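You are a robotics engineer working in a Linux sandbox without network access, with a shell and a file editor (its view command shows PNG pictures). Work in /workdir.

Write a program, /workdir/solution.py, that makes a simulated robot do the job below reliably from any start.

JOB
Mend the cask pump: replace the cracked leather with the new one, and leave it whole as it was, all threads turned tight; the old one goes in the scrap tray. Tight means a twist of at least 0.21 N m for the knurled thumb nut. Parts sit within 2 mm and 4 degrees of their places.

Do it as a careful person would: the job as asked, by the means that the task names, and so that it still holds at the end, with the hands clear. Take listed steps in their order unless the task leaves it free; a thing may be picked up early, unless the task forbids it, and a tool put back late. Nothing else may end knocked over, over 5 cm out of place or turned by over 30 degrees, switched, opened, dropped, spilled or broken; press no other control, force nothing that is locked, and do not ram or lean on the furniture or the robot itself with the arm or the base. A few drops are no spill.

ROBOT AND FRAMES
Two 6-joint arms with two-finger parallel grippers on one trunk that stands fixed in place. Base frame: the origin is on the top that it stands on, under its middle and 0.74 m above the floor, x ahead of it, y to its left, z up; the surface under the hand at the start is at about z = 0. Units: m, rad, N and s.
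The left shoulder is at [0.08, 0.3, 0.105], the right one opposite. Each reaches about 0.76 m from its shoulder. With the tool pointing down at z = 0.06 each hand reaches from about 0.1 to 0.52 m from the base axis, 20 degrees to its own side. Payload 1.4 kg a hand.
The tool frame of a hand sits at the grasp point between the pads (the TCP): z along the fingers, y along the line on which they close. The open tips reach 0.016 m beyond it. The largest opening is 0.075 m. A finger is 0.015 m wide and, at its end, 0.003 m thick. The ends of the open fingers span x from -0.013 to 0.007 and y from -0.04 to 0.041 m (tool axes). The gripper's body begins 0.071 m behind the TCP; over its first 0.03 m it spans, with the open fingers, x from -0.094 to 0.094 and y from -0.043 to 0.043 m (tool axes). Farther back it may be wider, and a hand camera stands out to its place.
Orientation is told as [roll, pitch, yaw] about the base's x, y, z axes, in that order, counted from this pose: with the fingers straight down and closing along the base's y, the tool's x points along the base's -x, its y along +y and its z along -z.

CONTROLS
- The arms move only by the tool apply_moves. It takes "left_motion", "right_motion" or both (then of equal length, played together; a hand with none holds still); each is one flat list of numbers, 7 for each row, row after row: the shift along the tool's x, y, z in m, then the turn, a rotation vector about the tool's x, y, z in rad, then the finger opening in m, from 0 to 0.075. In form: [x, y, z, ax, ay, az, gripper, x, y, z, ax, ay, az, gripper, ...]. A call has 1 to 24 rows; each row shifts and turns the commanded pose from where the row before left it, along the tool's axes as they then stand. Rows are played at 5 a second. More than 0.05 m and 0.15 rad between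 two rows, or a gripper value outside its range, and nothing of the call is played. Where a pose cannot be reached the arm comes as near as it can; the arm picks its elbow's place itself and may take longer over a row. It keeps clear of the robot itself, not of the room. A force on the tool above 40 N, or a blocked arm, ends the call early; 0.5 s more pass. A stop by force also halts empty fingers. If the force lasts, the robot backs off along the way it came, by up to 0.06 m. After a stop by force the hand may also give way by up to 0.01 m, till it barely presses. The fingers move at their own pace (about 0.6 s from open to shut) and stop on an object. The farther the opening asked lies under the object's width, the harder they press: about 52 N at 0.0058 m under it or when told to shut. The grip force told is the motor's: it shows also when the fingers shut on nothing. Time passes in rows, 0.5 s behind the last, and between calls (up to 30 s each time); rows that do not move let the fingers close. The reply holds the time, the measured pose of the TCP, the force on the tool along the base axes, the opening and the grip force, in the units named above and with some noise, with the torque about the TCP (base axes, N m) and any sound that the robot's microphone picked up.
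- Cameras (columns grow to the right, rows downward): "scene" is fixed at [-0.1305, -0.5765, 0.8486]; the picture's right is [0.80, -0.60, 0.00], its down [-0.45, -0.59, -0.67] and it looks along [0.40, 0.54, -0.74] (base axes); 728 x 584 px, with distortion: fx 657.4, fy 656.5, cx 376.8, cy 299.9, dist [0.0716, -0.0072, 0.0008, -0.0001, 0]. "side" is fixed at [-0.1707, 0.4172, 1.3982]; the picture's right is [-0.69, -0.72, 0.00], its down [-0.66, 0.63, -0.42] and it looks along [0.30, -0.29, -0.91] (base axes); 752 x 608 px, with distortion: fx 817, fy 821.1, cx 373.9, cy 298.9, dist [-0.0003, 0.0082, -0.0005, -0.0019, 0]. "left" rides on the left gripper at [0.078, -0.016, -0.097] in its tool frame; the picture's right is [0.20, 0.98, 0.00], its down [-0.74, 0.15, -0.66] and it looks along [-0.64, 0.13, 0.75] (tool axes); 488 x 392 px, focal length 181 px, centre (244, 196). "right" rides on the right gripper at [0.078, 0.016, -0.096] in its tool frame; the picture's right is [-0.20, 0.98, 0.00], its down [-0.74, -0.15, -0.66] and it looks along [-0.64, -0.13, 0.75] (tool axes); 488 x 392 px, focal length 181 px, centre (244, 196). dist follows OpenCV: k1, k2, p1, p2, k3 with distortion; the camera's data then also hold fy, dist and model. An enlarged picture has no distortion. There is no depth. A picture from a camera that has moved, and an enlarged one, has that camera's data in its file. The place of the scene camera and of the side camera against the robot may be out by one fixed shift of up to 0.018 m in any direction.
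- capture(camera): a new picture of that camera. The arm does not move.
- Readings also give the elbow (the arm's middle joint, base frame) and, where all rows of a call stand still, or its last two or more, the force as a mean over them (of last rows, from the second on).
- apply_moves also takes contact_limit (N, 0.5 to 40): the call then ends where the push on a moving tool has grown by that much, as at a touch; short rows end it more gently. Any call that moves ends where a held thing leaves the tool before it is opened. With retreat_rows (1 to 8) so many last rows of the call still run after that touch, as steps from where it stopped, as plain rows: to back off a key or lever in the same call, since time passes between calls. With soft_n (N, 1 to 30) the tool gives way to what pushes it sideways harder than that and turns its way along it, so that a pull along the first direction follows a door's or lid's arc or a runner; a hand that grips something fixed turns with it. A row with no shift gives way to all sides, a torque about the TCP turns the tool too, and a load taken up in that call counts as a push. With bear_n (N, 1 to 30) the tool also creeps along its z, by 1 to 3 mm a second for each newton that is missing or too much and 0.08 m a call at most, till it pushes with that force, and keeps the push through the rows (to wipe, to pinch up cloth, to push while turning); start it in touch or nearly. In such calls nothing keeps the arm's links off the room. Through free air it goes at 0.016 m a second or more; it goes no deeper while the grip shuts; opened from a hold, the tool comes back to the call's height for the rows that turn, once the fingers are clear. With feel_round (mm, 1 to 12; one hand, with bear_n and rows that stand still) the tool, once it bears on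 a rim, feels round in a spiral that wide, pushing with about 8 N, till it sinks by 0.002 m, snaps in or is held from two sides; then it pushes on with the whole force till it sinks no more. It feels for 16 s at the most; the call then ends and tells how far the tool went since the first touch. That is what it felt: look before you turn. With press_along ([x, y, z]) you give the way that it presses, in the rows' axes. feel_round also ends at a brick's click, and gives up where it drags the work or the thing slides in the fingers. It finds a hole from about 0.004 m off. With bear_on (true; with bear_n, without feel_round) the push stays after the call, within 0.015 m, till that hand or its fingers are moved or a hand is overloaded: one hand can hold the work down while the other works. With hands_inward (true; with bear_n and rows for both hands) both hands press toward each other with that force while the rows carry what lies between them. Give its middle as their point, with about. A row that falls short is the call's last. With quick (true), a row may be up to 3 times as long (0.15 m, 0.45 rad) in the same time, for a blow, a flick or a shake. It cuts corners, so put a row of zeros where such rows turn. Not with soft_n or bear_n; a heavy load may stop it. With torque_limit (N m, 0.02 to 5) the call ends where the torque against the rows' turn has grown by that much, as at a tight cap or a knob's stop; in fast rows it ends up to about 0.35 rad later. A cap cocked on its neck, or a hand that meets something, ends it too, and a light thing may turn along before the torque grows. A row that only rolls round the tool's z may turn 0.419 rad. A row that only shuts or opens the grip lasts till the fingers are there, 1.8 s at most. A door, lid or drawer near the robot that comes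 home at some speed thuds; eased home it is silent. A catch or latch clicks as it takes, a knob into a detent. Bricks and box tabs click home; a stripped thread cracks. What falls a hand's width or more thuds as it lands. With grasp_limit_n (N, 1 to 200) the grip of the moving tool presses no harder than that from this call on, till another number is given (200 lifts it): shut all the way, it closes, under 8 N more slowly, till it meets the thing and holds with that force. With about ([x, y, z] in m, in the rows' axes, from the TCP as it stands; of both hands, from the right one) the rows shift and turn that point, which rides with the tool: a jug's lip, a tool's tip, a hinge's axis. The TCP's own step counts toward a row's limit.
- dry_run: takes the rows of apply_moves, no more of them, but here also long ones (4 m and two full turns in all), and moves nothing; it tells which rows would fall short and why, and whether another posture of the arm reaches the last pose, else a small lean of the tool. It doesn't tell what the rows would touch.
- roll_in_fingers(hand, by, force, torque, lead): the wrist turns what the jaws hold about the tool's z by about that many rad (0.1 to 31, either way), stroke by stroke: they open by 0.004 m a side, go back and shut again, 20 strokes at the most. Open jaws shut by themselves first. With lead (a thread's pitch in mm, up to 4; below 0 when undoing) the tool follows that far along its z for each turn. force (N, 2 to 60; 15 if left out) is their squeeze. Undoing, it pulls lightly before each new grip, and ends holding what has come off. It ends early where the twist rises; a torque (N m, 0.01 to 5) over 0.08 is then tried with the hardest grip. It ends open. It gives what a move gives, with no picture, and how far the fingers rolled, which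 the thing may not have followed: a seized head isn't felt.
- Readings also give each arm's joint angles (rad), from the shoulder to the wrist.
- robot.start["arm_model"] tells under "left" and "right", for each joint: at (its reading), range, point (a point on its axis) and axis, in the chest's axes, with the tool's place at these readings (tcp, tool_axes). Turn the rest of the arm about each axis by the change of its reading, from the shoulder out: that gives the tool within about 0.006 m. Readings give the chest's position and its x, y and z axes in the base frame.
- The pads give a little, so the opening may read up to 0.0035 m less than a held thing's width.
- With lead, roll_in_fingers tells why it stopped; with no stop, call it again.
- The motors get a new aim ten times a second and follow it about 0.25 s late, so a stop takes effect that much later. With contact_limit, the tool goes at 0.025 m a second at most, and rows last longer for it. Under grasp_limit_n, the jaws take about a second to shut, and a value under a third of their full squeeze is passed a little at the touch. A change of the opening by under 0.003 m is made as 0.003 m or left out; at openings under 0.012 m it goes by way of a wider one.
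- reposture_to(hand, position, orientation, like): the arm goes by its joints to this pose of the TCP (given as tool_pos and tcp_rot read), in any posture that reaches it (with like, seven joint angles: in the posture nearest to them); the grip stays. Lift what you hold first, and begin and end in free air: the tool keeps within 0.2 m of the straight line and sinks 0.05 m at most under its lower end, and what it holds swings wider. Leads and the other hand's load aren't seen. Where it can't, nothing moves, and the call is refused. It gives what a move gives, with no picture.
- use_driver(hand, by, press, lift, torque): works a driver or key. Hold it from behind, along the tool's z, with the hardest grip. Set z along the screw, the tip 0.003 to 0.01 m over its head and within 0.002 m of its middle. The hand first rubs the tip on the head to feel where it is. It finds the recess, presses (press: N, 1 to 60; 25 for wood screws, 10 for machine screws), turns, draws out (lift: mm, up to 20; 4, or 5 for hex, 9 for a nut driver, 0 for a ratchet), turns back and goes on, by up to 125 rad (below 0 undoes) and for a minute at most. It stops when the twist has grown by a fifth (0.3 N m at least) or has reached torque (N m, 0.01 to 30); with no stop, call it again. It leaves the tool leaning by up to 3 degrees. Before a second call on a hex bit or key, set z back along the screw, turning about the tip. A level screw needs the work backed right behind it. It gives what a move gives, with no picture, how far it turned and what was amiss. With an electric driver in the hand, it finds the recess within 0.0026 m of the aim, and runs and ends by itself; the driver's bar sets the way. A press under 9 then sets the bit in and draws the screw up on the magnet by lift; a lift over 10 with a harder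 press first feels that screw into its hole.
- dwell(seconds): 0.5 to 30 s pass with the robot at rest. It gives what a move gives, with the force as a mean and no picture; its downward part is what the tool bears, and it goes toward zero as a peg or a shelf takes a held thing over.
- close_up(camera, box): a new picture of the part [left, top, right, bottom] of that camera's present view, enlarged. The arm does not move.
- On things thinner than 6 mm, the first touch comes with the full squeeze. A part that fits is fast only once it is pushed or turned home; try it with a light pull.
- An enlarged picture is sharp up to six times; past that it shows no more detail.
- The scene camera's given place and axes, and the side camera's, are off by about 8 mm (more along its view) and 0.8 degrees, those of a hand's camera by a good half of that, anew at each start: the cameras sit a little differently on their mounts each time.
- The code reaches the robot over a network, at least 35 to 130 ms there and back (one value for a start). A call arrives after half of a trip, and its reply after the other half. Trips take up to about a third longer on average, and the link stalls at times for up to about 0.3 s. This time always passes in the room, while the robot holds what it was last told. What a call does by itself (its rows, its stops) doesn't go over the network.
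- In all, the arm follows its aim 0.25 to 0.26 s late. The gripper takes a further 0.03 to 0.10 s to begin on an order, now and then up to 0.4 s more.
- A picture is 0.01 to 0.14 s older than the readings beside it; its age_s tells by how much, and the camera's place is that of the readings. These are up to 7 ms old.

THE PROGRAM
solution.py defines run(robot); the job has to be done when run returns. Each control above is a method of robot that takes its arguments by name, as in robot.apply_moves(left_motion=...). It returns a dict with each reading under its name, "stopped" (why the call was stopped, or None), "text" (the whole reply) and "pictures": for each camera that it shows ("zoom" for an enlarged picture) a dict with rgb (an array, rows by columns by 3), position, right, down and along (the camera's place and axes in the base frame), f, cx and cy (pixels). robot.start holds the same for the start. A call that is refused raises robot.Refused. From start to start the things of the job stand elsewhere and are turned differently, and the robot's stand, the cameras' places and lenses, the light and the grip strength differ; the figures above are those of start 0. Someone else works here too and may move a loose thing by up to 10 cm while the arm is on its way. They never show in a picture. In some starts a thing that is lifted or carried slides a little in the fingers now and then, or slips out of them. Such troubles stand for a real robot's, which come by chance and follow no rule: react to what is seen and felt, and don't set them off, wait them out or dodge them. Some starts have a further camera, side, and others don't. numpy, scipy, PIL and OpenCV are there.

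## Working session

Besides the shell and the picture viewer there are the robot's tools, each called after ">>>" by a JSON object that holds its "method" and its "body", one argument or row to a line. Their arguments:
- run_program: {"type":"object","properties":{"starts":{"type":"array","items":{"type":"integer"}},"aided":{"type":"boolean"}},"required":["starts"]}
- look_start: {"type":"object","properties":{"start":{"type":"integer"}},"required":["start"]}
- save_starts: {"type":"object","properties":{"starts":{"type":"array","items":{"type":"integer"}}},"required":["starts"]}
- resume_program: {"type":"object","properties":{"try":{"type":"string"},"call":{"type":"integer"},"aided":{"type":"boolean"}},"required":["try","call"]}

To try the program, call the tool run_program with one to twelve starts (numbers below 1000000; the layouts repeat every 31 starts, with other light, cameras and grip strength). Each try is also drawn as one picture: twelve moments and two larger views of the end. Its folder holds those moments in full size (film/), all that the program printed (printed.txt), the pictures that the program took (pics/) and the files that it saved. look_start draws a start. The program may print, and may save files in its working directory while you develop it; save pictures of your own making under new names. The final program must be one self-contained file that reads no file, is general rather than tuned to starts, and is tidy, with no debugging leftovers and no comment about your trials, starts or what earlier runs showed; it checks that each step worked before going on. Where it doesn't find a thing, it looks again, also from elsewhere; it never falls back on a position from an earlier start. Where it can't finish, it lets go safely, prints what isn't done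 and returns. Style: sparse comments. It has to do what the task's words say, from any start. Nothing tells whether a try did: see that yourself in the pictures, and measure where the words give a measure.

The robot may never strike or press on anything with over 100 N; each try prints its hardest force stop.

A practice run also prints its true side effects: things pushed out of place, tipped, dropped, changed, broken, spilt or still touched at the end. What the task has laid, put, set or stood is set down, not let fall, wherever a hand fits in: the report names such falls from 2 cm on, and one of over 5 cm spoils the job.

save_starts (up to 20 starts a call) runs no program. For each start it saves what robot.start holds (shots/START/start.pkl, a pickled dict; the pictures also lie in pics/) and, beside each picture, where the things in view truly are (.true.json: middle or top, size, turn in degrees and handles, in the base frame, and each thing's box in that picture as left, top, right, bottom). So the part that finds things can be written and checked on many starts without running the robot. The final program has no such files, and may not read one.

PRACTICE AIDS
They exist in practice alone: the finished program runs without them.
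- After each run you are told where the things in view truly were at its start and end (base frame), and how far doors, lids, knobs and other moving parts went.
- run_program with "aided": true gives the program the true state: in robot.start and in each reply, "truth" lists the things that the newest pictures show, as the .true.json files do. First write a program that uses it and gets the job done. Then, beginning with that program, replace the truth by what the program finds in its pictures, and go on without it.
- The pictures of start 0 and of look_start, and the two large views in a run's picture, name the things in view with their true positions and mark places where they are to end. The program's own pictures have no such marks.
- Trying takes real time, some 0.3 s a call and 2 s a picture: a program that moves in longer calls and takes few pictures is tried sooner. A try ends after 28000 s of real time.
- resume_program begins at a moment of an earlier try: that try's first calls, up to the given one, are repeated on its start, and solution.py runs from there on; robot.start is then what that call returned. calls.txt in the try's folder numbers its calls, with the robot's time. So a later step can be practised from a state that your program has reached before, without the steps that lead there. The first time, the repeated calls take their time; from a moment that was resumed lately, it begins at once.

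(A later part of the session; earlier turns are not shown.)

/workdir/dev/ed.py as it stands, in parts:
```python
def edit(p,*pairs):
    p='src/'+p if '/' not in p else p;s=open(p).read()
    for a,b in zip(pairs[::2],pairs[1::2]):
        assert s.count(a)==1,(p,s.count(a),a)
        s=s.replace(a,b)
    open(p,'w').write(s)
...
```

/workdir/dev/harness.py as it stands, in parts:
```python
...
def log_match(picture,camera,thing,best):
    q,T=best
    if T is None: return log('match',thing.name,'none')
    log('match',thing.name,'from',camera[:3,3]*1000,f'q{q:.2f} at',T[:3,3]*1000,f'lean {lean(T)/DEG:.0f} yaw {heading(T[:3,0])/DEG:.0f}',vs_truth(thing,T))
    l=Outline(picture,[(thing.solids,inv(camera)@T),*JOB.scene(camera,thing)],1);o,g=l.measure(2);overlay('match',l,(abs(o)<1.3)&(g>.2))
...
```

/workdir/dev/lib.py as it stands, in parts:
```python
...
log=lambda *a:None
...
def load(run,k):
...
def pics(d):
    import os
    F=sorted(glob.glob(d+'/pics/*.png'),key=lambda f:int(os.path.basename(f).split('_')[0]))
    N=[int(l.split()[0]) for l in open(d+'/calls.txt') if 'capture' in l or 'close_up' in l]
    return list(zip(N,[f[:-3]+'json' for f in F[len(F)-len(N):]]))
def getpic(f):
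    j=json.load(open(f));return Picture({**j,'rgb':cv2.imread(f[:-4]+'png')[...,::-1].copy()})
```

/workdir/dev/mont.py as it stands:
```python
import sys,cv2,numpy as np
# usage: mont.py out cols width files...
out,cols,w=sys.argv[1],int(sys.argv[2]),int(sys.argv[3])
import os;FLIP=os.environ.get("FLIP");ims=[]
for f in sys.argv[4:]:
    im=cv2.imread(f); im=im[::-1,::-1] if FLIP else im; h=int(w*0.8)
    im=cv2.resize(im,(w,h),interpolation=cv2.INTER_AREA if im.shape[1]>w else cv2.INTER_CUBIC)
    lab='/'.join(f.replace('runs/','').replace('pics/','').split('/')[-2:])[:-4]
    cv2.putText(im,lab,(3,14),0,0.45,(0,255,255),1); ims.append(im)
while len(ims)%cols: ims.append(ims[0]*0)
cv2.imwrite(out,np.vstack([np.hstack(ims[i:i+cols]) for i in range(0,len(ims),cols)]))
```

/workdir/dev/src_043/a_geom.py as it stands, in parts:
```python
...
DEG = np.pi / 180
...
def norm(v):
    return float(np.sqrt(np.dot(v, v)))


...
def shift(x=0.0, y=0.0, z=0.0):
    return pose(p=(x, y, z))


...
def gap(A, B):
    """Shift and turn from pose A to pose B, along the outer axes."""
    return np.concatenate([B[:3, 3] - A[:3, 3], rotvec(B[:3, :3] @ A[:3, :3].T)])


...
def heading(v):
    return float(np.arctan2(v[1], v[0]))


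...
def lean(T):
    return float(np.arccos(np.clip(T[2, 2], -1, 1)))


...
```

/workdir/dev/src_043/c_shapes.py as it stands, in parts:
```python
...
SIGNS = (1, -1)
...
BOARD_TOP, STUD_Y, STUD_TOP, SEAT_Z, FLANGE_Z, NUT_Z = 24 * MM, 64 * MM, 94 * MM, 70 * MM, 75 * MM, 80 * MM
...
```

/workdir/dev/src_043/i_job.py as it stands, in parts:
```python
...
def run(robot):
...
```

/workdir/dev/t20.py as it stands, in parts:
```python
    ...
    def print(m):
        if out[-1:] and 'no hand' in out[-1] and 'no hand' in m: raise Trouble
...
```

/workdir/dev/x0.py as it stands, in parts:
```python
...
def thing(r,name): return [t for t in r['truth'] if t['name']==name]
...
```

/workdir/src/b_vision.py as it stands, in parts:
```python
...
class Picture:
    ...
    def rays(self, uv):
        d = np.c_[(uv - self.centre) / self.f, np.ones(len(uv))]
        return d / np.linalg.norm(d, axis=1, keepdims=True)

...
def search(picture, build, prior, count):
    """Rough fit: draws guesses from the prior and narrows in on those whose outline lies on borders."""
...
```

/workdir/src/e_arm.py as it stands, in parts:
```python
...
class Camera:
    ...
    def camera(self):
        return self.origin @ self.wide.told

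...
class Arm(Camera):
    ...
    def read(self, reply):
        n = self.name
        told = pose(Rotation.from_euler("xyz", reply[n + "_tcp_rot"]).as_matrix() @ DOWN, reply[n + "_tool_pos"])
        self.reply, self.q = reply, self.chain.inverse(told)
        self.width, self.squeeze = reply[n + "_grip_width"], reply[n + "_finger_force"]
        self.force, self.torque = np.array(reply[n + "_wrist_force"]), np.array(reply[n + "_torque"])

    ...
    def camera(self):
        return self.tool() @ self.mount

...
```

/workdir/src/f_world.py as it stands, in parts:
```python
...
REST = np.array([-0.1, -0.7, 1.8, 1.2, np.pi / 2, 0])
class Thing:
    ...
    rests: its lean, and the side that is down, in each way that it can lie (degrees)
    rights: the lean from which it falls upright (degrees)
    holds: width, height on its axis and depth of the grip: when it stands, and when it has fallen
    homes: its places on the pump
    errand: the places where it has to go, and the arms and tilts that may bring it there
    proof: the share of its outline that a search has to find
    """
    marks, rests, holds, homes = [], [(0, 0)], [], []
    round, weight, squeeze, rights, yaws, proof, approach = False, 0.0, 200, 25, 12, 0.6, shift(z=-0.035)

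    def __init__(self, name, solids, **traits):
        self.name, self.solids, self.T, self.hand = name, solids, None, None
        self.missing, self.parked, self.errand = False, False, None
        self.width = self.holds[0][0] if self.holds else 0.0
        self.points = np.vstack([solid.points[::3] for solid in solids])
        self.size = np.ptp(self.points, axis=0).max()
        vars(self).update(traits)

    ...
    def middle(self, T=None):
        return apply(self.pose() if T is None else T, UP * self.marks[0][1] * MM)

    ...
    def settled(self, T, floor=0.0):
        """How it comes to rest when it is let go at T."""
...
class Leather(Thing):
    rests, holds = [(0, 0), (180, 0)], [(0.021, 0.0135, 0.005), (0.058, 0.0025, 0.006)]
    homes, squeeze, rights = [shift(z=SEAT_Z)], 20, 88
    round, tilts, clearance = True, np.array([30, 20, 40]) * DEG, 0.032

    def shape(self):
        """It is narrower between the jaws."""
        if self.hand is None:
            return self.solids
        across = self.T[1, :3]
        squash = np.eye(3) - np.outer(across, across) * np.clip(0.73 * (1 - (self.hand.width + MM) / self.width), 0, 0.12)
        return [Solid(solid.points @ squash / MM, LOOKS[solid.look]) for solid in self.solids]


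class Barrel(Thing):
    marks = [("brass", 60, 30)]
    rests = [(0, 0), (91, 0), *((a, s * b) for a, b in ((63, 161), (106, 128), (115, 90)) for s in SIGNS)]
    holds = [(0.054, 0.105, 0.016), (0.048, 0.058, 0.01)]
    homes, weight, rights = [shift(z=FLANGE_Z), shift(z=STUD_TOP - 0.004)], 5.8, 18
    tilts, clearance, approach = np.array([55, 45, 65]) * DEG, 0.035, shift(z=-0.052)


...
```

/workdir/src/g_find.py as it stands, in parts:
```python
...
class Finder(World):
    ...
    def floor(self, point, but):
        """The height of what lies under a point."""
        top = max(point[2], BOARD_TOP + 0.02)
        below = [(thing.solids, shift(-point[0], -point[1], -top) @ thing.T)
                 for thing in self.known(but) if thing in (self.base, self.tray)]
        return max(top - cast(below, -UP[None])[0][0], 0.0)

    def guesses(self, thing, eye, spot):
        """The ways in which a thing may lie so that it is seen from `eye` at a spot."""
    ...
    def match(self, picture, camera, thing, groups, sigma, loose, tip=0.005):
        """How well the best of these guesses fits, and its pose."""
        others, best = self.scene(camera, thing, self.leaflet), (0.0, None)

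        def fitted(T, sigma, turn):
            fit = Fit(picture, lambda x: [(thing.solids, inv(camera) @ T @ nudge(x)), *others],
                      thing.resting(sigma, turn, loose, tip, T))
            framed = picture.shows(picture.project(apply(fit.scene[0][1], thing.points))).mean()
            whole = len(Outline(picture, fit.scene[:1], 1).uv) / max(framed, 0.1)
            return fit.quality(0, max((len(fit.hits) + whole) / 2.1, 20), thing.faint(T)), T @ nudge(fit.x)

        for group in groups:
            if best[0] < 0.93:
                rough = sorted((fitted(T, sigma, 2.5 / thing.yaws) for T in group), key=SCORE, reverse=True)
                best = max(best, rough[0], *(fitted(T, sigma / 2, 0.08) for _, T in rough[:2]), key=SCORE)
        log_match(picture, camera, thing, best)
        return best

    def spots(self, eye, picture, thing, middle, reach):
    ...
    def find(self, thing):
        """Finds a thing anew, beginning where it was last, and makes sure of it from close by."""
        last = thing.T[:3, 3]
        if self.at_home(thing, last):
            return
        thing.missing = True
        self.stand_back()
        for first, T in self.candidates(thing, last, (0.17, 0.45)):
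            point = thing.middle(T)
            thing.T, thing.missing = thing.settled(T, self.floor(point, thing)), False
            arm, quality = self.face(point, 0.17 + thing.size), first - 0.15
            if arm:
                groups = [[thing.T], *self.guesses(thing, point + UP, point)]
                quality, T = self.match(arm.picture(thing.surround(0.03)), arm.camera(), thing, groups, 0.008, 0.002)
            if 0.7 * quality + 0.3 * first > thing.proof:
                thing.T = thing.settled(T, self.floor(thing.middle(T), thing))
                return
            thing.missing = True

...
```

View /workdir/runs/047_start23/film.png

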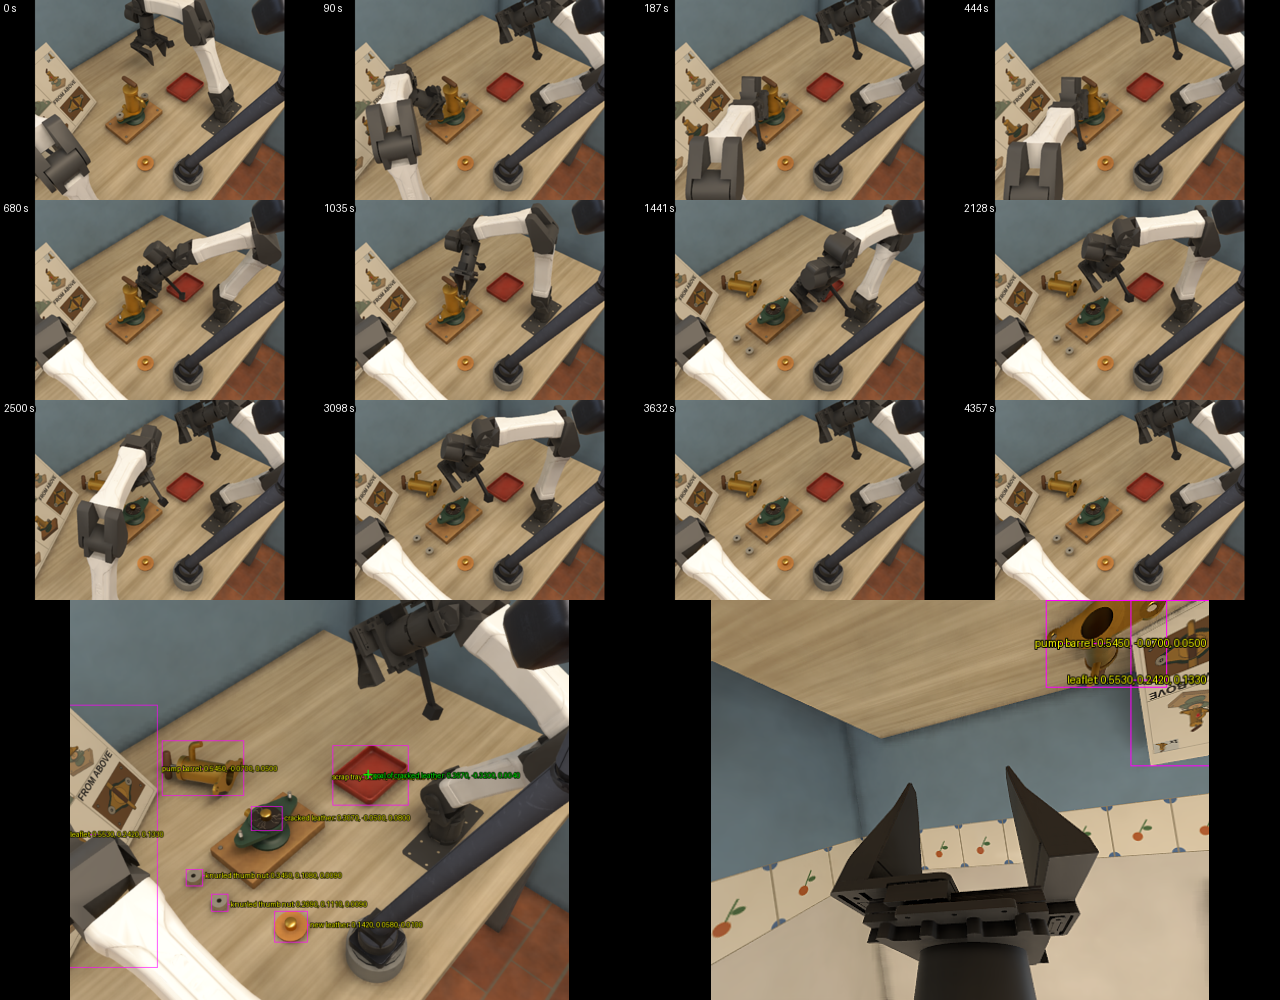

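```bash
cd /workdir && sed -n 100,125p runs/047_start23/log.txt | cut -c1-190; ls runs/047_start23/film; python dev/mont.py /tmp/m.png 3 520 $(ls runs/047_start23/film/* | head -6)
```

```text
[334 488s] lowered nut [ 0.3  0.1  5.4 -6.  -6.9  0.3] [-6.1  4.4  8.6]
[336 491s] lowered nut [0.2 0.3 1.1 1.7 0.7 6.4] [-1.5  3.8  6.1]
[336 491s] RESULT l 1.5 0 settle 4 1.5 True
[341 497s] look l OK q0.92/258 [0.1 0.2 0.3]  | nut q0.84/58 d[-0.1 -0.2 -1.6 -9.8  5.5 -0.1] at[ 1.  65.4 94.2] lean 0.3 err[ 1.  -0.6 -1.3] true tilt 4
[346 505s] lowered nut [ 1.2 -0.4 -0.8 -3.7 -1.1  5.6] [-2.5  1.2  5.8]
[346 505s] RESULT l 1.5 2.5 settle 4 1.2 True
[351 510s] look l OK q0.94/266 [-0.1 -0.3  0.3]  | nut q0.88/59 d[ 0.1  0.2 -2.   8.7 -4.1  0. ] at[-0.3 65.6 93.3] lean 1.3 err[ 0.8 -0.5 -0.2] true tilt 2
[356 518s] lowered nut [-1.8 -0.7  0.1 -0.8  4.8 -4.2] [-2.7  2.2  7.2]
[356 518s] RESULT l 1.5 5 settle 4 2.1 True
[358 522s] turn up sites 14 takes 1
[358 522s] turn up nut left 130 5 180 0.0 [-13.7 305.3   0.7]
[361 531s] look l OK q0.47/43 [-0.1 -0.1  0.1]  | nut q0.97/40 d[  0.3   0.6  -0.2  20.8 -10.5   0. ] at[-12.5 306.8  14.1] lean 6.4 err[-5.4 -0.2 -0.5] true tilt 5
[363 532s] look l OK q0.80/54 [2.6 0.1 0.2]  | nut q0.98/49 d[ 0.4  0.8  0.  -2.1 -4.   0.1] at[ -9.7 308.3   7.6] lean 5.2 err[-0.7  0.5  0.1] true tilt 4
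[364 535s] lowered nut [  2.7   1.6  -0.1   4.2 -12.2   1.7] [0.2 1.2 2.1]
[369 540s] look l OK q0.94/89 [ 3.  -0.   0.2]  | nut q0.87/98 d[ 0.1  0.7  0.1  1.9  0.3 -4.3] at[-10.9 306.3   0.2] lean 0.1 err[-0.9  1.3 -0.3] true tilt 0
[369 540s] strokes right 45 40 110 10.8
[374 550s] look r OK q0.97/195 [ 1.1 -0.2 -0.6] 
[377 552s] look r OK q0.99/274 [-0.2  1.1 -0.2]  | nut q0.89/79 d[-0.   0.   0.  -0.4 -0.5  0.1] at[ -0. -64.  80.] lean 0.0 err[-0.   0.  -0.5] true tilt 0
[384 564s] turn 70 70 twist -0.01 [-2.8 -0.8 -1.9] [-3.   1.3 -0.3] h 0.26 0.27
[388 569s] look r OK q0.97/273 [-0.2  0.3 -0.5]  | nut q0.85/75 d[-0.   0.   0.   0.2 -0.2  0.1] at[ -0.  -64.   80.3] lean 0.0 err[-0.   0.  -0.2] true tilt 0
[392 576s] turn 70 140 twist -0.06 [-2.1 -0.1 -1. ] [-2.6  2.4 -2.9] h 0.51 0.52
[397 583s] look r OK q0.99/272 [ 0.2 -0.1 -0. ]  | nut q0.87/76 d[-0.   0.  -0.  -0.1 -0.5  0.1] at[ -0.  -64.   80.5] lean 0.0 err[-0.  0. -0.] true tilt 0
[403 592s] turn 70 209 twist -0.06 [-1.9  0.1 -1. ] [-2.6  1.1 -2.7] h 0.74 0.73
[407 598s] look r OK q0.99/273 [-0.1 -0.  -0.5]  | nut q0.89/79 d[-0.   0.  -0.  -0.5 -0.7  0.1] at[ -0.  -64.   80.7] lean 0.0 err[-0.   0.   0.2] true tilt 0
[414 610s] turn 70 279 twist -0.03 [-2.4 -0.1 -1.9] [-2.8  1.3 -0.7] h 0.97 0.97
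[418 616s] look r OK q0.98/270 [0.2 0.2 0. ]  | nut q0.95/78 d[-0.   0.  -0.  -0.3 -0.7  0.1] at[ -0. -64.  81.] lean 0.0 err[-0.   0.   0.5] true tilt 0
00_0s.png
01_90s.png
02_187s.png
03_444s.png
04_680s.png
05_1035s.png
06_1441s.png
07_2128s.png
08_2500s.png
09_3098s.png
10_3632s.png
11_4357s.png
```

View /tmp/m.png

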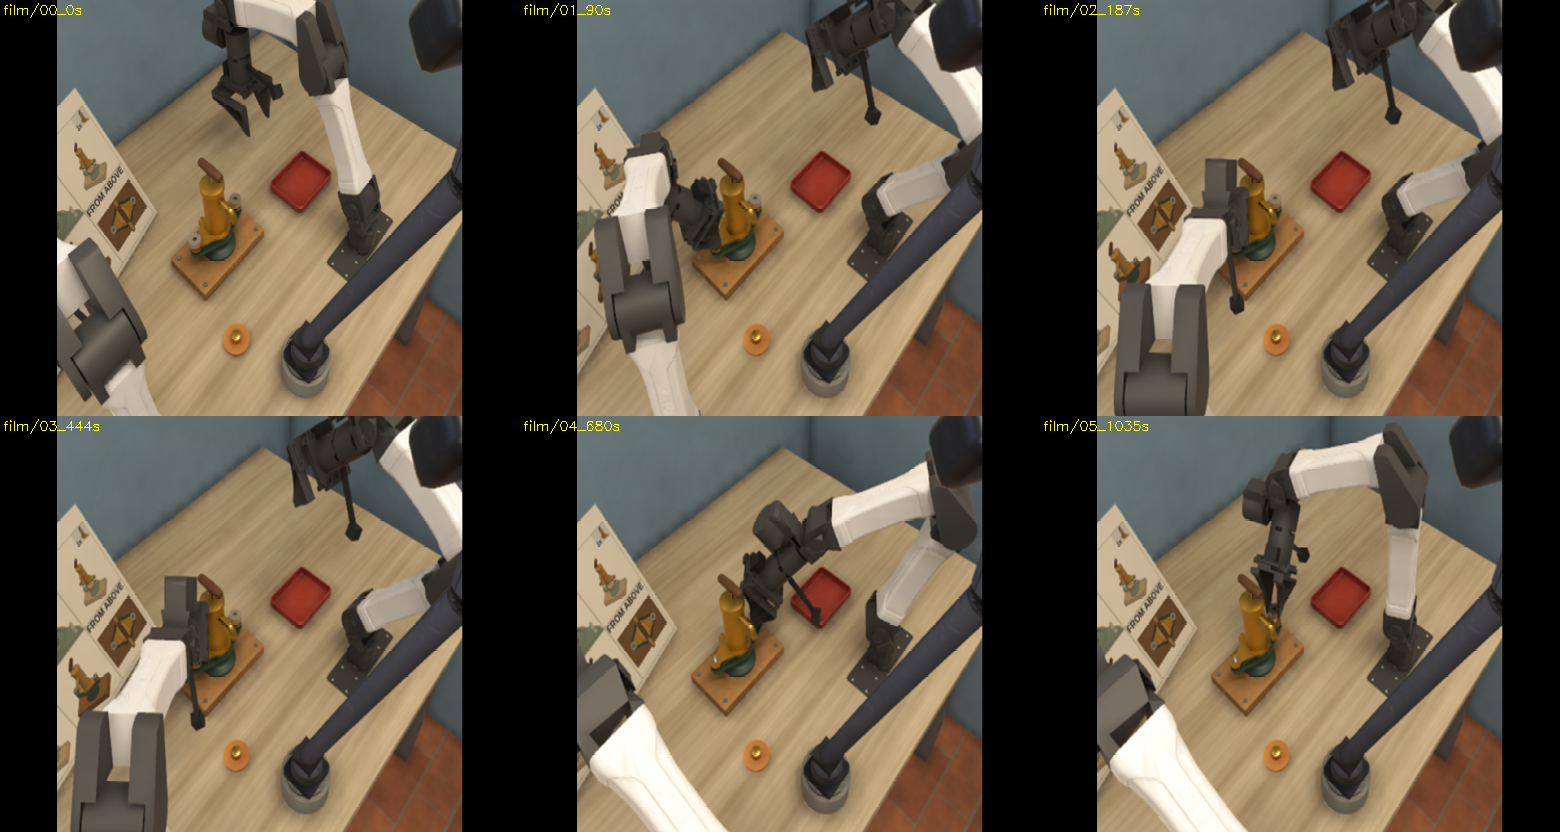

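```bash
cd /workdir && python dev/mont.py /tmp/m.png 3 520 $(ls runs/047_start23/film/* | sed -n '6,11p'); sed -n 211,265p runs/047_start23/log.txt | cut -c1-170
```

```text
[733 1093s] STOP right stopped in row 21 (right hand): the held thing left the tool; the commanded pose is now the measured one []
[734 1094s] TROUBLE the nut slipped out ['persist:1947', 'trials:2080', 'park:1644', 'put:1601', 'hover:1561', 'travel:1004', 'spy_follow:2052', 'follow:715', 'send:672',
[741 1102s] match nut from [-374.8 -333.4 1344.7] q0.94 at [129.4 -91.1   0.3] lean 0 yaw -2  err[ 1.4 -0.1 -0.2] true tilt 0
[743 1102s] match nut from [-523.3  412.5  868.1] q0.41 at [-1.1 59.8 76.2] lean 46 yaw 11  err[-123.1  151.9   73.1] true tilt 0
[744 1102s] match nut from [-523.3  412.5  868.1] q0.34 at [-28.1  34.1  30.8] lean 46 yaw -41  err[-151.5  121.1   27.8] true tilt 0
[745 1102s] match nut from [-523.3  412.5  868.1] q0.16 at [-25.2 -39.9  43.9] lean 90 yaw 33  err[-146.    55.6   34.9] true tilt 0
[746 1102s] match nut from [-523.3  412.5  868.1] q0.36 at [202.   54.2  14.7] lean 90 yaw 7  err[ 65.6 146.5   5.7] true tilt 0
[747 1102s] match nut from [-523.3  412.5  868.1] q0.29 at [ 148.8 -107.2    5.9] lean 46 yaw -0  err[ 26.9 -16.3   2.8] true tilt 0
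[750 1127s] match nut from [ -36.5 -121.6  114.5] q0.93 at [128.8 -92.9  -0.8] lean 0 yaw -3  err[ 0.8 -1.8 -1.3] true tilt 0
[750 1127s] STEP 2 take_off_nuts cpu 65
[752 1127s] take nut left 0.71 -91 42
[757 1138s] look l OK q0.98/60 [2.3 0.5 0.3]  | nut q0.92/61 d[ 0.6  0.1  0.   0.4 -0.4  1.5] at[-10.4 306.7   0.2] lean 0.1 err[-0.4  1.6 -0.3] true tilt 0
[760 1140s] look l OK q0.97/61 [0.8 0.2 0.3]  | nut q0.89/81 d[-0.3  0.1  0.  -0.   0.1 -0.1] at[-10.7 306.6   0.2] lean 0.1 err[-0.7  1.6 -0.3] true tilt 0
[762 1142s] look l OK q0.76/45 [0.7 0.1 0.1]  | nut q0.95/92 d[-0.9  0.3  0.  -0.1 -0.  -0.3] at[-11.6 306.4   0.2] lean 0.1 err[-1.6  1.4 -0.3] true tilt 0
[772 1160s] look l OK q0.83/152 [-0.5 -0.3 -0.5]  | nut q0.82/60 d[0.1 0.3 0.1 1.7 1.1 0.2] at[ 34.1 160.8  11.5] lean 0.8 err[ 0.1 -0.3 -0. ] true tilt 1
[774 1162s] look l OK q0.89/116 [0.4 0.4 0.3]  | nut q0.87/75 d[ 0.1  0.2 -0.   1.3  0.7  0.1] at[ 34.9 159.8   7.6] lean 0.3 err[-0.  -0.3  0.1] true tilt 1
[775 1164s] lowered nut [ 2.7 -1.4  0.1 -6.  -7.2  3.5] [-1.5  0.3  3.1]
[780 1168s] look l OK q0.94/104 [ 0.4  0.2 -0.3]  | nut q0.92/100 d[-0.5 -0.6  0.1 -0.2 -0.2 -0.5] at[ 38.2 157.8   0.1] lean 0.0 err[ 0.2 -0.2 -0.4] true tilt 0
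[780 1168s] take nut right 0.78 33 42
[785 1182s] look r OK q1.00/92 [-0.4  1.   1.6]  | nut q0.97/60 d[-44.5  57.2   0.1  -0.7   0.3  -0.1] at[ 87.  -33.6   0.1] lean 0.0 err[ 0.  -0.6 -0.4] true tilt 0
[785 1182s] TROUBLE the nut has moved ['persist:1947', 'take_off_nuts:1844', 'set_aside:1834', 'shunt:1501', 'take:1493', 'pick:1425', 'check:1420']
[789 1187s] match nut from [-374.8 -333.4 1344.7] q0.95 at [ 88.  -33.5   0.2] lean 0 yaw 1  err[ 1.  -0.5 -0.3] true tilt 0
[791 1187s] match nut from [-523.3  412.5  868.1] q0.56 at [ 95.2 -17.4  13.8] lean 90 yaw 47  err[3.4 8.6 4.8] true tilt 0
[792 1187s] match nut from [-523.3  412.5  868.1] q0.45 at [ 3.2 77.2 83.3] lean 90 yaw -136  err[-40.3 -87.3  74.3] true tilt 0
[793 1187s] match nut from [-523.3  412.5  868.1] q0.15 at [-15.8 -15.2  45.5] lean 90 yaw -125  err[-107.2   10.6   36.5] true tilt 0
[794 1187s] match nut from [-523.3  412.5  868.1] q0.35 at [-21.7  38.6  30.9] lean 46 yaw -56  err[-105.3   66.5   27.8] true tilt 0
[795 1187s] match nut from [-523.3  412.5  868.1] q0.20 at [38.7 85.7  7.2] lean 46 yaw 152  err[ -4.7 -69.4   4.1] true tilt 0
[798 1209s] match nut from [ 123.9 -199.3  113. ] q0.96 at [ 85.9 -34.3  -0.4] lean 0 yaw 2  err[-1.1 -1.3 -0.9] true tilt 0
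[798 1209s] take anyhow nut right 0.29 15
[802 1226s] look r OK q0.85/207 [2.2 0.6 1.8]  | nut q0.79/58 d[ 0.9  0.5 -0.   0.  -0.  -0.1] at[ 86.8 -33.8   0. ] lean 0.0 err[-0.2 -0.8 -0.5] true tilt 0
[805 1228s] look r OK q0.87/208 [1.  1.7 4. ]  | nut q0.86/84 d[ 1.7  0.7  0.3 -1.6 -0.7 -1.5] at[ 88.5 -33.    0.3] lean 0.1 err[ 1.4  0.1 -0.2] true tilt 0
[807 1230s] look r OK q0.81/181 [1.5 1.  2.9]  | nut q0.95/98 d[-0.   0.1  0.5 -0.6 -2.2 -0.8] at[ 88.4 -32.8   0.8] lean 0.2 err[1.4 0.2 0.3] true tilt 0
[820 1255s] look r OK q0.98/88 [ 0.7 -1.1 -0.3]  | nut q0.75/73 d[  0.5  -0.5   0.7 -14.2 -13.4  -0.4] at[-38.9 160.6   6.8] lean 1.0 err[-0.8 -0.4 -1.7] true tilt 1
[823 1257s] look r OK q1.00/89 [ 0.2  0.4 -0.3]  | nut q0.70/74 d[ 0.  -0.   0.2 -3.9 -3.8  0.1] at[-40.  159.1   9.3] lean 1.0 err[0.1 0.2 0.8] true tilt 1
[825 1258s] look r OK q1.00/70 [-0.3 -1.   0.1]  | nut q0.83/88 d[-0.   0.   0.2 -2.3 -2.7  0.2] at[-39.3 159.7   6.2] lean 0.6 err[ 0.8 -0.2  0.7] true tilt 1
[826 1260s] lowered nut [-0.1  0.8 -1.8  0.6  1.4 -4.6] [-0.1 -0.3  1.8]
[832 1266s] look r OK q1.00/70 [ 0.   0.2 -0.4]  | nut q0.87/99 d[-1.8  0.6  0.  -0.  -0.1 -0.2] at[-38.  161.3   0. ] lean 0.0 err[ 0.   0.3 -0.5] true tilt 0
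[832 1266s] STEP 3 take_off_barrel cpu 103
[832 1266s] take barrel right 1.0 45 45
[836 1274s] look r OK q0.10/2 [-0.  -0.   0.2]  | barrel q0.86/96 d[ 1.2  0.7 -0.4  4.8  2.9  1.3] at[ 1.1  0.7 74.5] lean 0.3 err[ 1.6  0.3 -0.4] true tilt 0
[839 1278s] look r OK q0.95/98 [ 0.2 -0.8  0.1]  | barrel q0.86/154 d[-0.3 -0.1 -0.3 -1.5  3.4  6.2] at[ 0.8  0.6 74.2] lean 0.4 err[ 1.5  0.3 -0.6] true tilt 0
[841 1281s] look r OK q0.91/102 [ 0.2 -0.5  0.1]  | barrel q0.84/198 d[-0.   0.1 -0.  -0.2 -0.1  1.6] at[ 0.8  0.7 74.2] lean 0.4 err[ 1.5  0.3 -0.6] true tilt 0
[850 1295s] look r OK q0.00/0 [ 0.  0. -0.]  | barrel q0.96/199 d[-0.6 -0.1  0.1 -0.2  2.4 -0.7] at[ 140.  -190.4   37.4] lean 1.1 err[ 3.5 -2.3  1.1] true tilt 1
[853 1297s] look r OK q0.00/0 [ 0.  0. -0.]  | barrel q0.94/198 d[-0.   0.   0.   0.5 -1.6  0.2] at[ 133.2 -190.7   34.6] lean 0.4 err[ 2.2 -1.5  1.6] true tilt 0
[855 1299s] look r OK q0.00/0 [-0. -0.  0.]  | barrel q0.94/195 d[-0.1 -0.  -0.   0.1  0.2  0.8] at[ 135.7 -190.3    8.6] lean 0.3 err[ 2.2 -2.4  0.6] true tilt 0
[856 1301s] lowered barrel [ 2.5  0.7  1.   1.5 -8.5  3.1] [-0.8  1.1 -2.7]
[861 1307s] look r OK q0.00/0 [-0.  -0.  -0.8]  | barrel q0.98/162 d[-0.  -0.   0.1 -1.3 -0.9  3.5] at[ 136.5 -189.9    0.1] lean 0.1 err[ 2.3 -2.2  0.1] true tilt 0
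[861 1307s] STEP 4 drops cpu 106
[861 1307s] take barrel right 0.99 52 45
[864 1310s] look r OK q0.00/0 [0.  0.  0.2]  | barrel q0.97/104 d[ 0.  -0.3 -0.  -0.6 -1.5  5.1] at[ 136.4 -190.1    0. ] lean 0.2 err[ 2.1 -2.4  0.1] true tilt 0
[867 1314s] look r OK q0.00/0 [-0.  -0.1  0.1]  | barrel q0.99/173 d[-0.6  0.8 -0.  -0.3 -0.4 -2. ] at[ 136.3 -189.1    0. ] lean 0.2 err[ 2.1 -1.3  0. ] true tilt 0
[869 1317s] look r OK q0.00/0 [0.1 0.4 0.4]  | barrel q0.95/211 d[ 0.4 -0.8 -0.  -1.3 -1.4 -3.7] at[ 136.2 -190.     0. ] lean 0.3 err[ 1.9 -2.  -0. ] true tilt 0
[877 1333s] DROP barrel [ 35.5   3.7 130.4]
[877 1333s] TROUBLE the barrel was dropped ['persist:1947', 'go:2090']
[884 1342s] look r OK q0.97/167 [ 0.  -0.3  0.2] 
```

View /tmp/m.png

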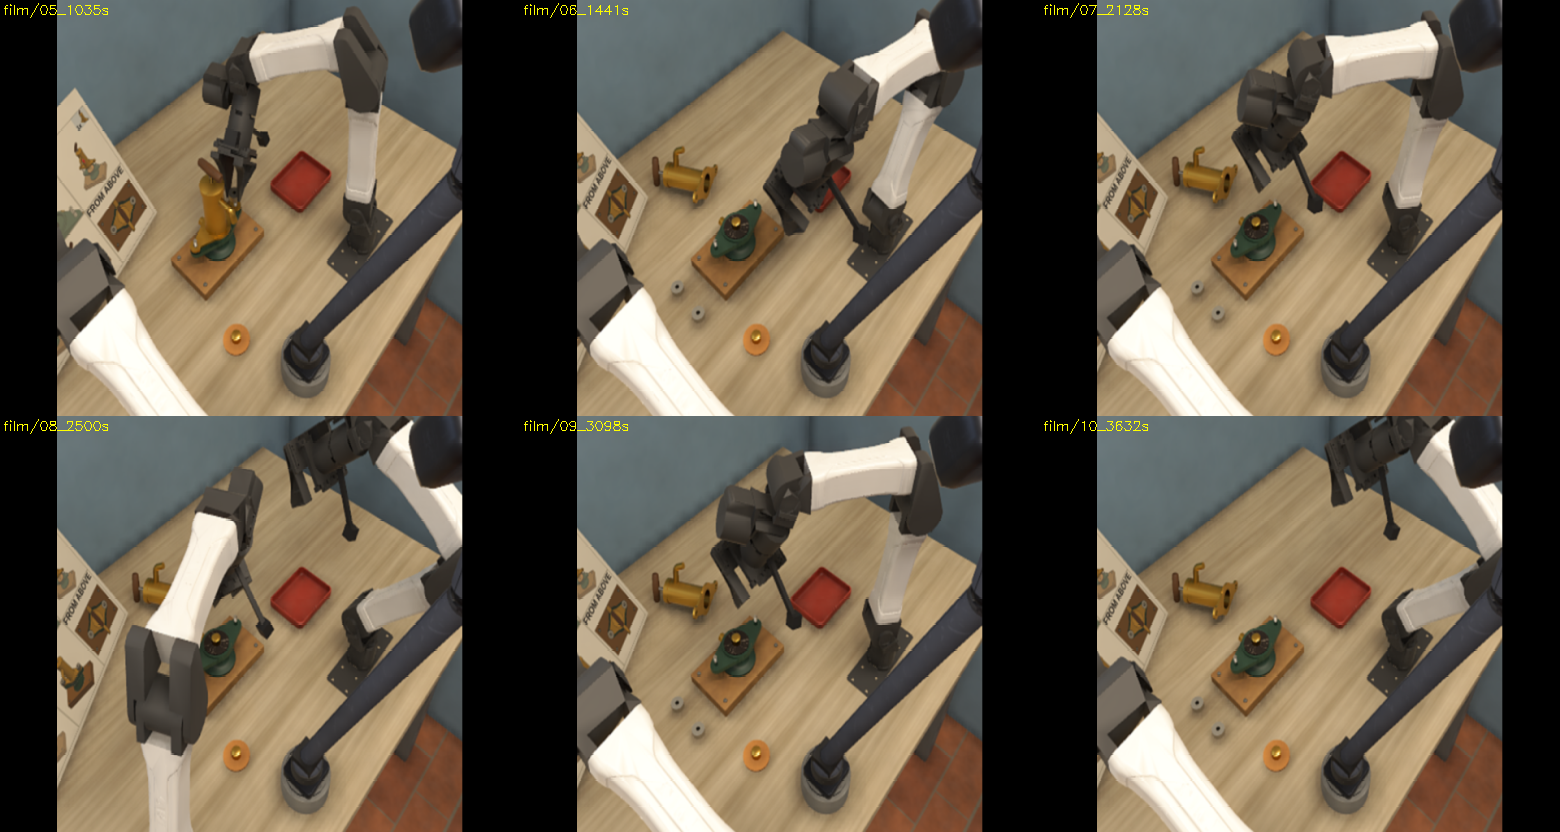

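```bash
cd /workdir && python - <<'E'
exec(open('dev/lib.py').read())
P=dict(pics('runs/047_start23'))
import subprocess
subprocess.run(['python','dev/mont.py','/tmp/m.png','3','520']+[P[n][:-4]+'png' for n in (740,788,889,832,864,884)])
E
```

```text
(no output)
```

View /tmp/m.png

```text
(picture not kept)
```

```bash
cd /workdir && grep -n "push" src/h_hand.py; python - <<'E'
exec(open('dev/ed.py').read())
edit('f_world.py','rests = [(0, 0), (91, 0), *((a, s * b) for a, b in ((63, 161), (106, 128), (115, 90)) for s in SIGNS)]',
 'rests = [(0, 0), (91, 0), *((a, s * b) for a, b in ((91, 19), (63, 161), (106, 128), (115, 90)) for s in SIGNS)]')
E
cat > dev/t40.py <<'E'
# rematch fallen barrels in saved pictures
exec(open('dev/lib.py').read())
import re
from multiprocessing import Pool
cv2.setNumThreads(1)
def one(a):
    run,n=a;j=load(run,4);P=dict(pics('runs/'+run));p=getpic(P[n]);t=j.barrel;t.missing=True
    for arm in j.arms: arm.q=arm.aim=REST.copy()
    eye=min(j.cameras,key=lambda c:norm(c.wide.told[:3,3]-p.told[:3,3]));cam=eye.camera()
    l=[l for l in open(f'runs/{run}/log.txt') if l.startswith(f'[{n} ') and 'match' in l][0]
    ray=cam[:3,:3]@p.rays(np.array([p.size/2]))[0];point=cam[:3,3]+ray*(.06-cam[2,3])/ray[2]
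    t0=time.time();q,T=j.match(p,cam,t,j.guesses(t,cam[:3,3],point),0.003+t.size/9,0.001+t.size/100,.008)
    return f"{run} {n} was {re.search(r'q[0-9.]+',l)[0]} now {q:.2f} lean {lean(T)/DEG:.0f} side {heading(-T[2])/DEG:.0f} {T[:3,3]*1000} true {l.split()[-1]} {time.time()-t0:.0f}s"
with Pool() as p:
    for o in p.imap(one,[('047_start'+str(s),n) for s,N in ((26,(1029,1032)),(24,(1034,1037)),(23,(890,892)),(28,(1047,1049)),(17,(1085,1089))) for n in N]): print(o,flush=True)
E
export OMP_NUM_THREADS=1 OPENBLAS_NUM_THREADS=1; python dev/t40.py
```

```text
047_start26 1029 was q0.35 now 0.90 lean 91 side -19 [ 120.2 -136.4   33.6] true 91 17s
047_start26 1032 was q0.29 now 0.44 lean 91 side -19 [ 118.2 -138.1   35.1] true 91 13s
047_start24 1034 was q0.57 now 0.21 lean 63 side -161 [ 62.9 509.4  31. ] true 91 16s
047_start24 1037 was q0.56 now 0.95 lean 91 side -19 [ 78.6 502.   35.3] true 91 7s
047_start23 890 was q0.38 now 0.86 lean 91 side -19 [168.9 -49.7  35. ] true 91 17s
047_start23 892 was q0.46 now 0.94 lean 91 side -19 [167.3 -49.4  33.9] true 91 6s
047_start28 1047 was q0.59 now 0.61 lean 63 side -161 [-183.  -104.1   32.1] true 78 14s
047_start28 1049 was q0.35 now 0.32 lean 63 side -161 [-171.5  -71.6   28.3] true 78 14s
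047_start17 1085 was q0.33 now 0.95 lean 90 side 19 [-150.9  265.2   31.3] true 91 4s
047_start17 1089 was q0.41 now 0.69 lean 91 side 19 [-152.2  265.3   34.3] true 91 16s
```

```bash
cd /workdir && python - <<'E'
exec(open('dev/ed.py').read())
edit('g_find.py','''        def fitted(T, sigma, turn):
''','''        def fitted(T, sigma, turn, loose=loose, tip=tip):
''','''        log_match(picture, camera, thing, best)
        return best
''','''        if thing.may_lean and 0.3 < best[0] < 0.8:
            T = best[1]
            for part in (1, 0.6, 0.3):
                quality, T = fitted(T, part * thing.size / 12, 0.15 * part, part * thing.size / 12, 0.25 * part)
            best = (quality - 0.05, T) if quality > max(best[0] + 0.12, 0.7) else best
        log_match(picture, camera, thing, best)
        return best

    def laid(self, thing, T):
        """The pose of rest next to T, unless the thing leans on something."""
        rest = thing.settled(T, self.floor(thing.middle(T), thing))
        return T if thing.may_lean and norm(gap(T, rest)[3:]) > 8 * DEG else rest
''','''            thing.T, thing.missing = thing.settled(T, self.floor(point, thing)), False
''','''            thing.T, thing.missing = self.laid(thing, T), False
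''','''                thing.T = thing.settled(T, self.floor(thing.middle(T), thing))
''','''                thing.T = self.laid(thing, T)
''')
edit('f_world.py','''    round, weight, squeeze, rights, yaws, proof, approach = False, 0.0, 200, 25, 12, 0.6, shift(z=-0.035)
''','''    round = may_lean = False
    weight, squeeze, rights, yaws, proof, approach = 0.0, 200, 25, 12, 0.6, shift(z=-0.035)
''','''    homes, squeeze, rights = [shift(z=SEAT_Z)], 20, 88
''','''    homes, squeeze, rights, may_lean = [shift(z=SEAT_Z)], 20, 88, True
''','''    homes, weight, rights = [shift(z=FLANGE_Z), shift(z=STUD_TOP - 0.004)], 5.8, 18
''','''    homes, weight, rights, may_lean = [shift(z=FLANGE_Z), shift(z=STUD_TOP - 0.004)], 5.8, 18, True
''')
E
export OMP_NUM_THREADS=1 OPENBLAS_NUM_THREADS=1; python dev/t40.py; python dev/t39.py barrel 3 | cut -c1-170
```

```text
047_start26 1029 was q0.35 now 0.90 lean 91 side -19 [ 120.2 -136.4   33.6] true 91 16s
047_start26 1032 was q0.29 now 0.44 lean 91 side -19 [ 118.2 -138.1   35.1] true 91 12s
047_start24 1034 was q0.57 now 0.21 lean 63 side -161 [ 62.9 509.4  31. ] true 91 15s
047_start24 1037 was q0.56 now 0.95 lean 91 side -19 [ 78.6 502.   35.3] true 91 6s
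047_start23 890 was q0.38 now 0.86 lean 91 side -19 [168.9 -49.7  35. ] true 91 16s
047_start23 892 was q0.46 now 0.94 lean 91 side -19 [167.3 -49.4  33.9] true 91 5s
047_start28 1047 was q0.59 now 0.61 lean 63 side -161 [-183.  -104.1   32.1] true 78 14s
047_start28 1049 was q0.35 now 0.92 lean 78 side -147 [-186.3  -83.6   48.2] true 78 13s
047_start17 1085 was q0.33 now 0.95 lean 90 side 19 [-150.9  265.2   31.3] true 91 4s
047_start17 1089 was q0.41 now 0.69 lean 91 side 19 [-152.2  265.3   34.3] true 91 16s
0 ok1 1s 63,161 [383.3 -28. ] 120 | 9 takes 9; left 63 2 30 0.0 [  2.6 453.8   1.2]
1 ok2 4s 63,-161 [ 491.9 -151.4] 33 | 8 takes 6; right 63 63 15 -0.0 [ -34.6 -624.    30.6]; 8 takes 7; right 63 2 30 0.0 [ -23.  -578.7    1.2]
2 ok1 2s 63,-161 [198.6  96.7] 0 | 8 takes 17; right 63 3 0 -0.0 [ -97.6 -500.6    1.8]
3 FAIL any_takes 2s 115,-90 [450.9 126.9] -72 | 
4 ok1 1s 91,-19 [194.2 361. ] 67 | 14 takes 3; left 91 11 30 0.0 [-27.9 356.1   6.5]
5 ok2 3s 106,128 [ 468.2 -132.2] -24 | 8 takes 1; right 106 106 15 -0.0 [ -35.6 -578.    63.7]; 8 takes 9; right 106 1 45 0.0 [-199.2 -627.1    1.1]
6 ok1 1s 91,19 [402.8 -57.8] 169 | 8 takes 9; right 91 1 40 0.0 [  27.4 -527.2    0.6]
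7 FAIL any_takes 1s 115,-90 [531.8 -83.5] -74 | 
8 ok2 2s 115,90 [ 399.7 -165.4] 33 | 15 takes 1; right 115 115 0 -0.0 [  19.2 -467.4   71.7]; 15 takes 5; right 115 5 45 -0.0 [-147.7 -500.1    6.7]
9 FAIL turn_up 1s 115,90 [464.3 113.1] 90 | 8 takes 6
10 FAIL any_takes 1s 115,-90 [494.7  39.7] 91 | 
11 ok2 3s 115,-90 [207.7  33.1] 12 | 10 takes 3; right 115 115 0 -0.0 [ -35.1 -575.9   71.7]; 10 takes 4; right 115 5 45 0.0 [-146.6 -624.4    6.7]
12 ok1 2s 91,19 [385.  157.1] -75 | 8 takes 8; right 91 1 55 -0.0 [ 103.1 -450.8    0.6]
13 FAIL any_takes 1s 91,0 [212.  292.5] 132 | 
14 ok1 2s 106,128 [192.8  69.3] 174 | 8 takes 10; right 106 1 55 0.0 [ -94.8 -673.7    1.1]
15 ok1 1s 63,161 [268.4 261. ] 49 | 10 takes 10; left 63 3 0 0.0 [-47.6 350.6   1.8]
16 ok2 4s 91,0 [162.2 157.9] 89 | 8 takes 6; right 91 91 15 -0.0 [  22.  -446.3   34.1]; 8 takes 4; right 91 1 40 0.0 [ -95.1 -673.8    0.6]
17 ok1 1s 91,-19 [567.9   8. ] -169 | 8 takes 5; right 91 1 40 0.0 [ -22.6 -527.2    0.6]
18 ok2 3s 106,-128 [408.8 447.1] 2 | 10 takes 2; left 106 106 15 -0.0 [ 52.9 251.3  63.3]; 10 takes 10; left 106 1 50 0.0 [ 29.3 297.5   1.1]
19 ok1 1s 115,90 [263.4 372.5] -122 | 9 takes 4; left 115 0 55 0.0 [-47.5 454.6   0. ]
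20 ok2 2s 106,128 [271.2 242. ] -6 | 16 takes 3; left 106 106 0 -0.0 [-53.4 455.4  63.7]; 16 takes 9; left 106 1 45 0.0 [-44.8 397.9   1.1]
21 ok2 3s 115,90 [207.2  59.7] 122 | 8 takes 7; right 115 115 0 -0.0 [ -35.1 -575.9   71.7]; 8 takes 4; right 115 5 45 0.0 [-146.6 -624.4    6.7]
22 ok1 1s 63,161 [319.7 227.1] -161 | 15 takes 3; left 63 2 15 0.0 [ 54.  371.1   1.2]
23 ok1 1s 115,-90 [ 445.8 -195.6] -178 | 7 takes 4; right 115 0 55 -0.0 [-142.4 -449.5    0. ]
24 ok1 1s 91,19 [309.7 289.4] 153 | 15 takes 6; left 91 1 55 0.0 [ 28.4 349.3   0.6]
25 ok1 2s 106,128 [328.5  79.5] 42 | 8 takes 5; left 106 11 30 0.0 [ 153.1 -342.2   12.1]
26 ok2 3s 91,19 [420.9  14.7] 59 | 8 takes 6; right 91 91 15 -0.0 [  63.8 -530.1   34. ]; 8 takes 7; right 91 1 40 0.0 [  77.4 -477.2    0.6]
27 ok1 2s 63,161 [252.8 162.1] 18 | 15 takes 14; left 63 13 0 -0.0 [-29.7 358.    7.6]
28 ok2 3s 63,161 [215.2 101.9] 22 | 8 takes 9; right 63 63 15 -0.0 [  19.9 -452.3   30.2]; 8 takes 7; right 63 2 30 -0.0 [ -23.  -578.7    1.2]
29 ok1 1s 63,-161 [407.9   9.1] -63 | 7 takes 7; right 63 2 30 -0.0 [   0.6 -478.     1.2]
30 ok2 3s 106,128 [381.8 307.9] -73 | 14 takes 3; left 106 106 15 -0.0 [ 55.3 302.6  63.7]; 14 takes 9; left 106 1 45 0.0 [ 29.5 347.4   1.1]
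```

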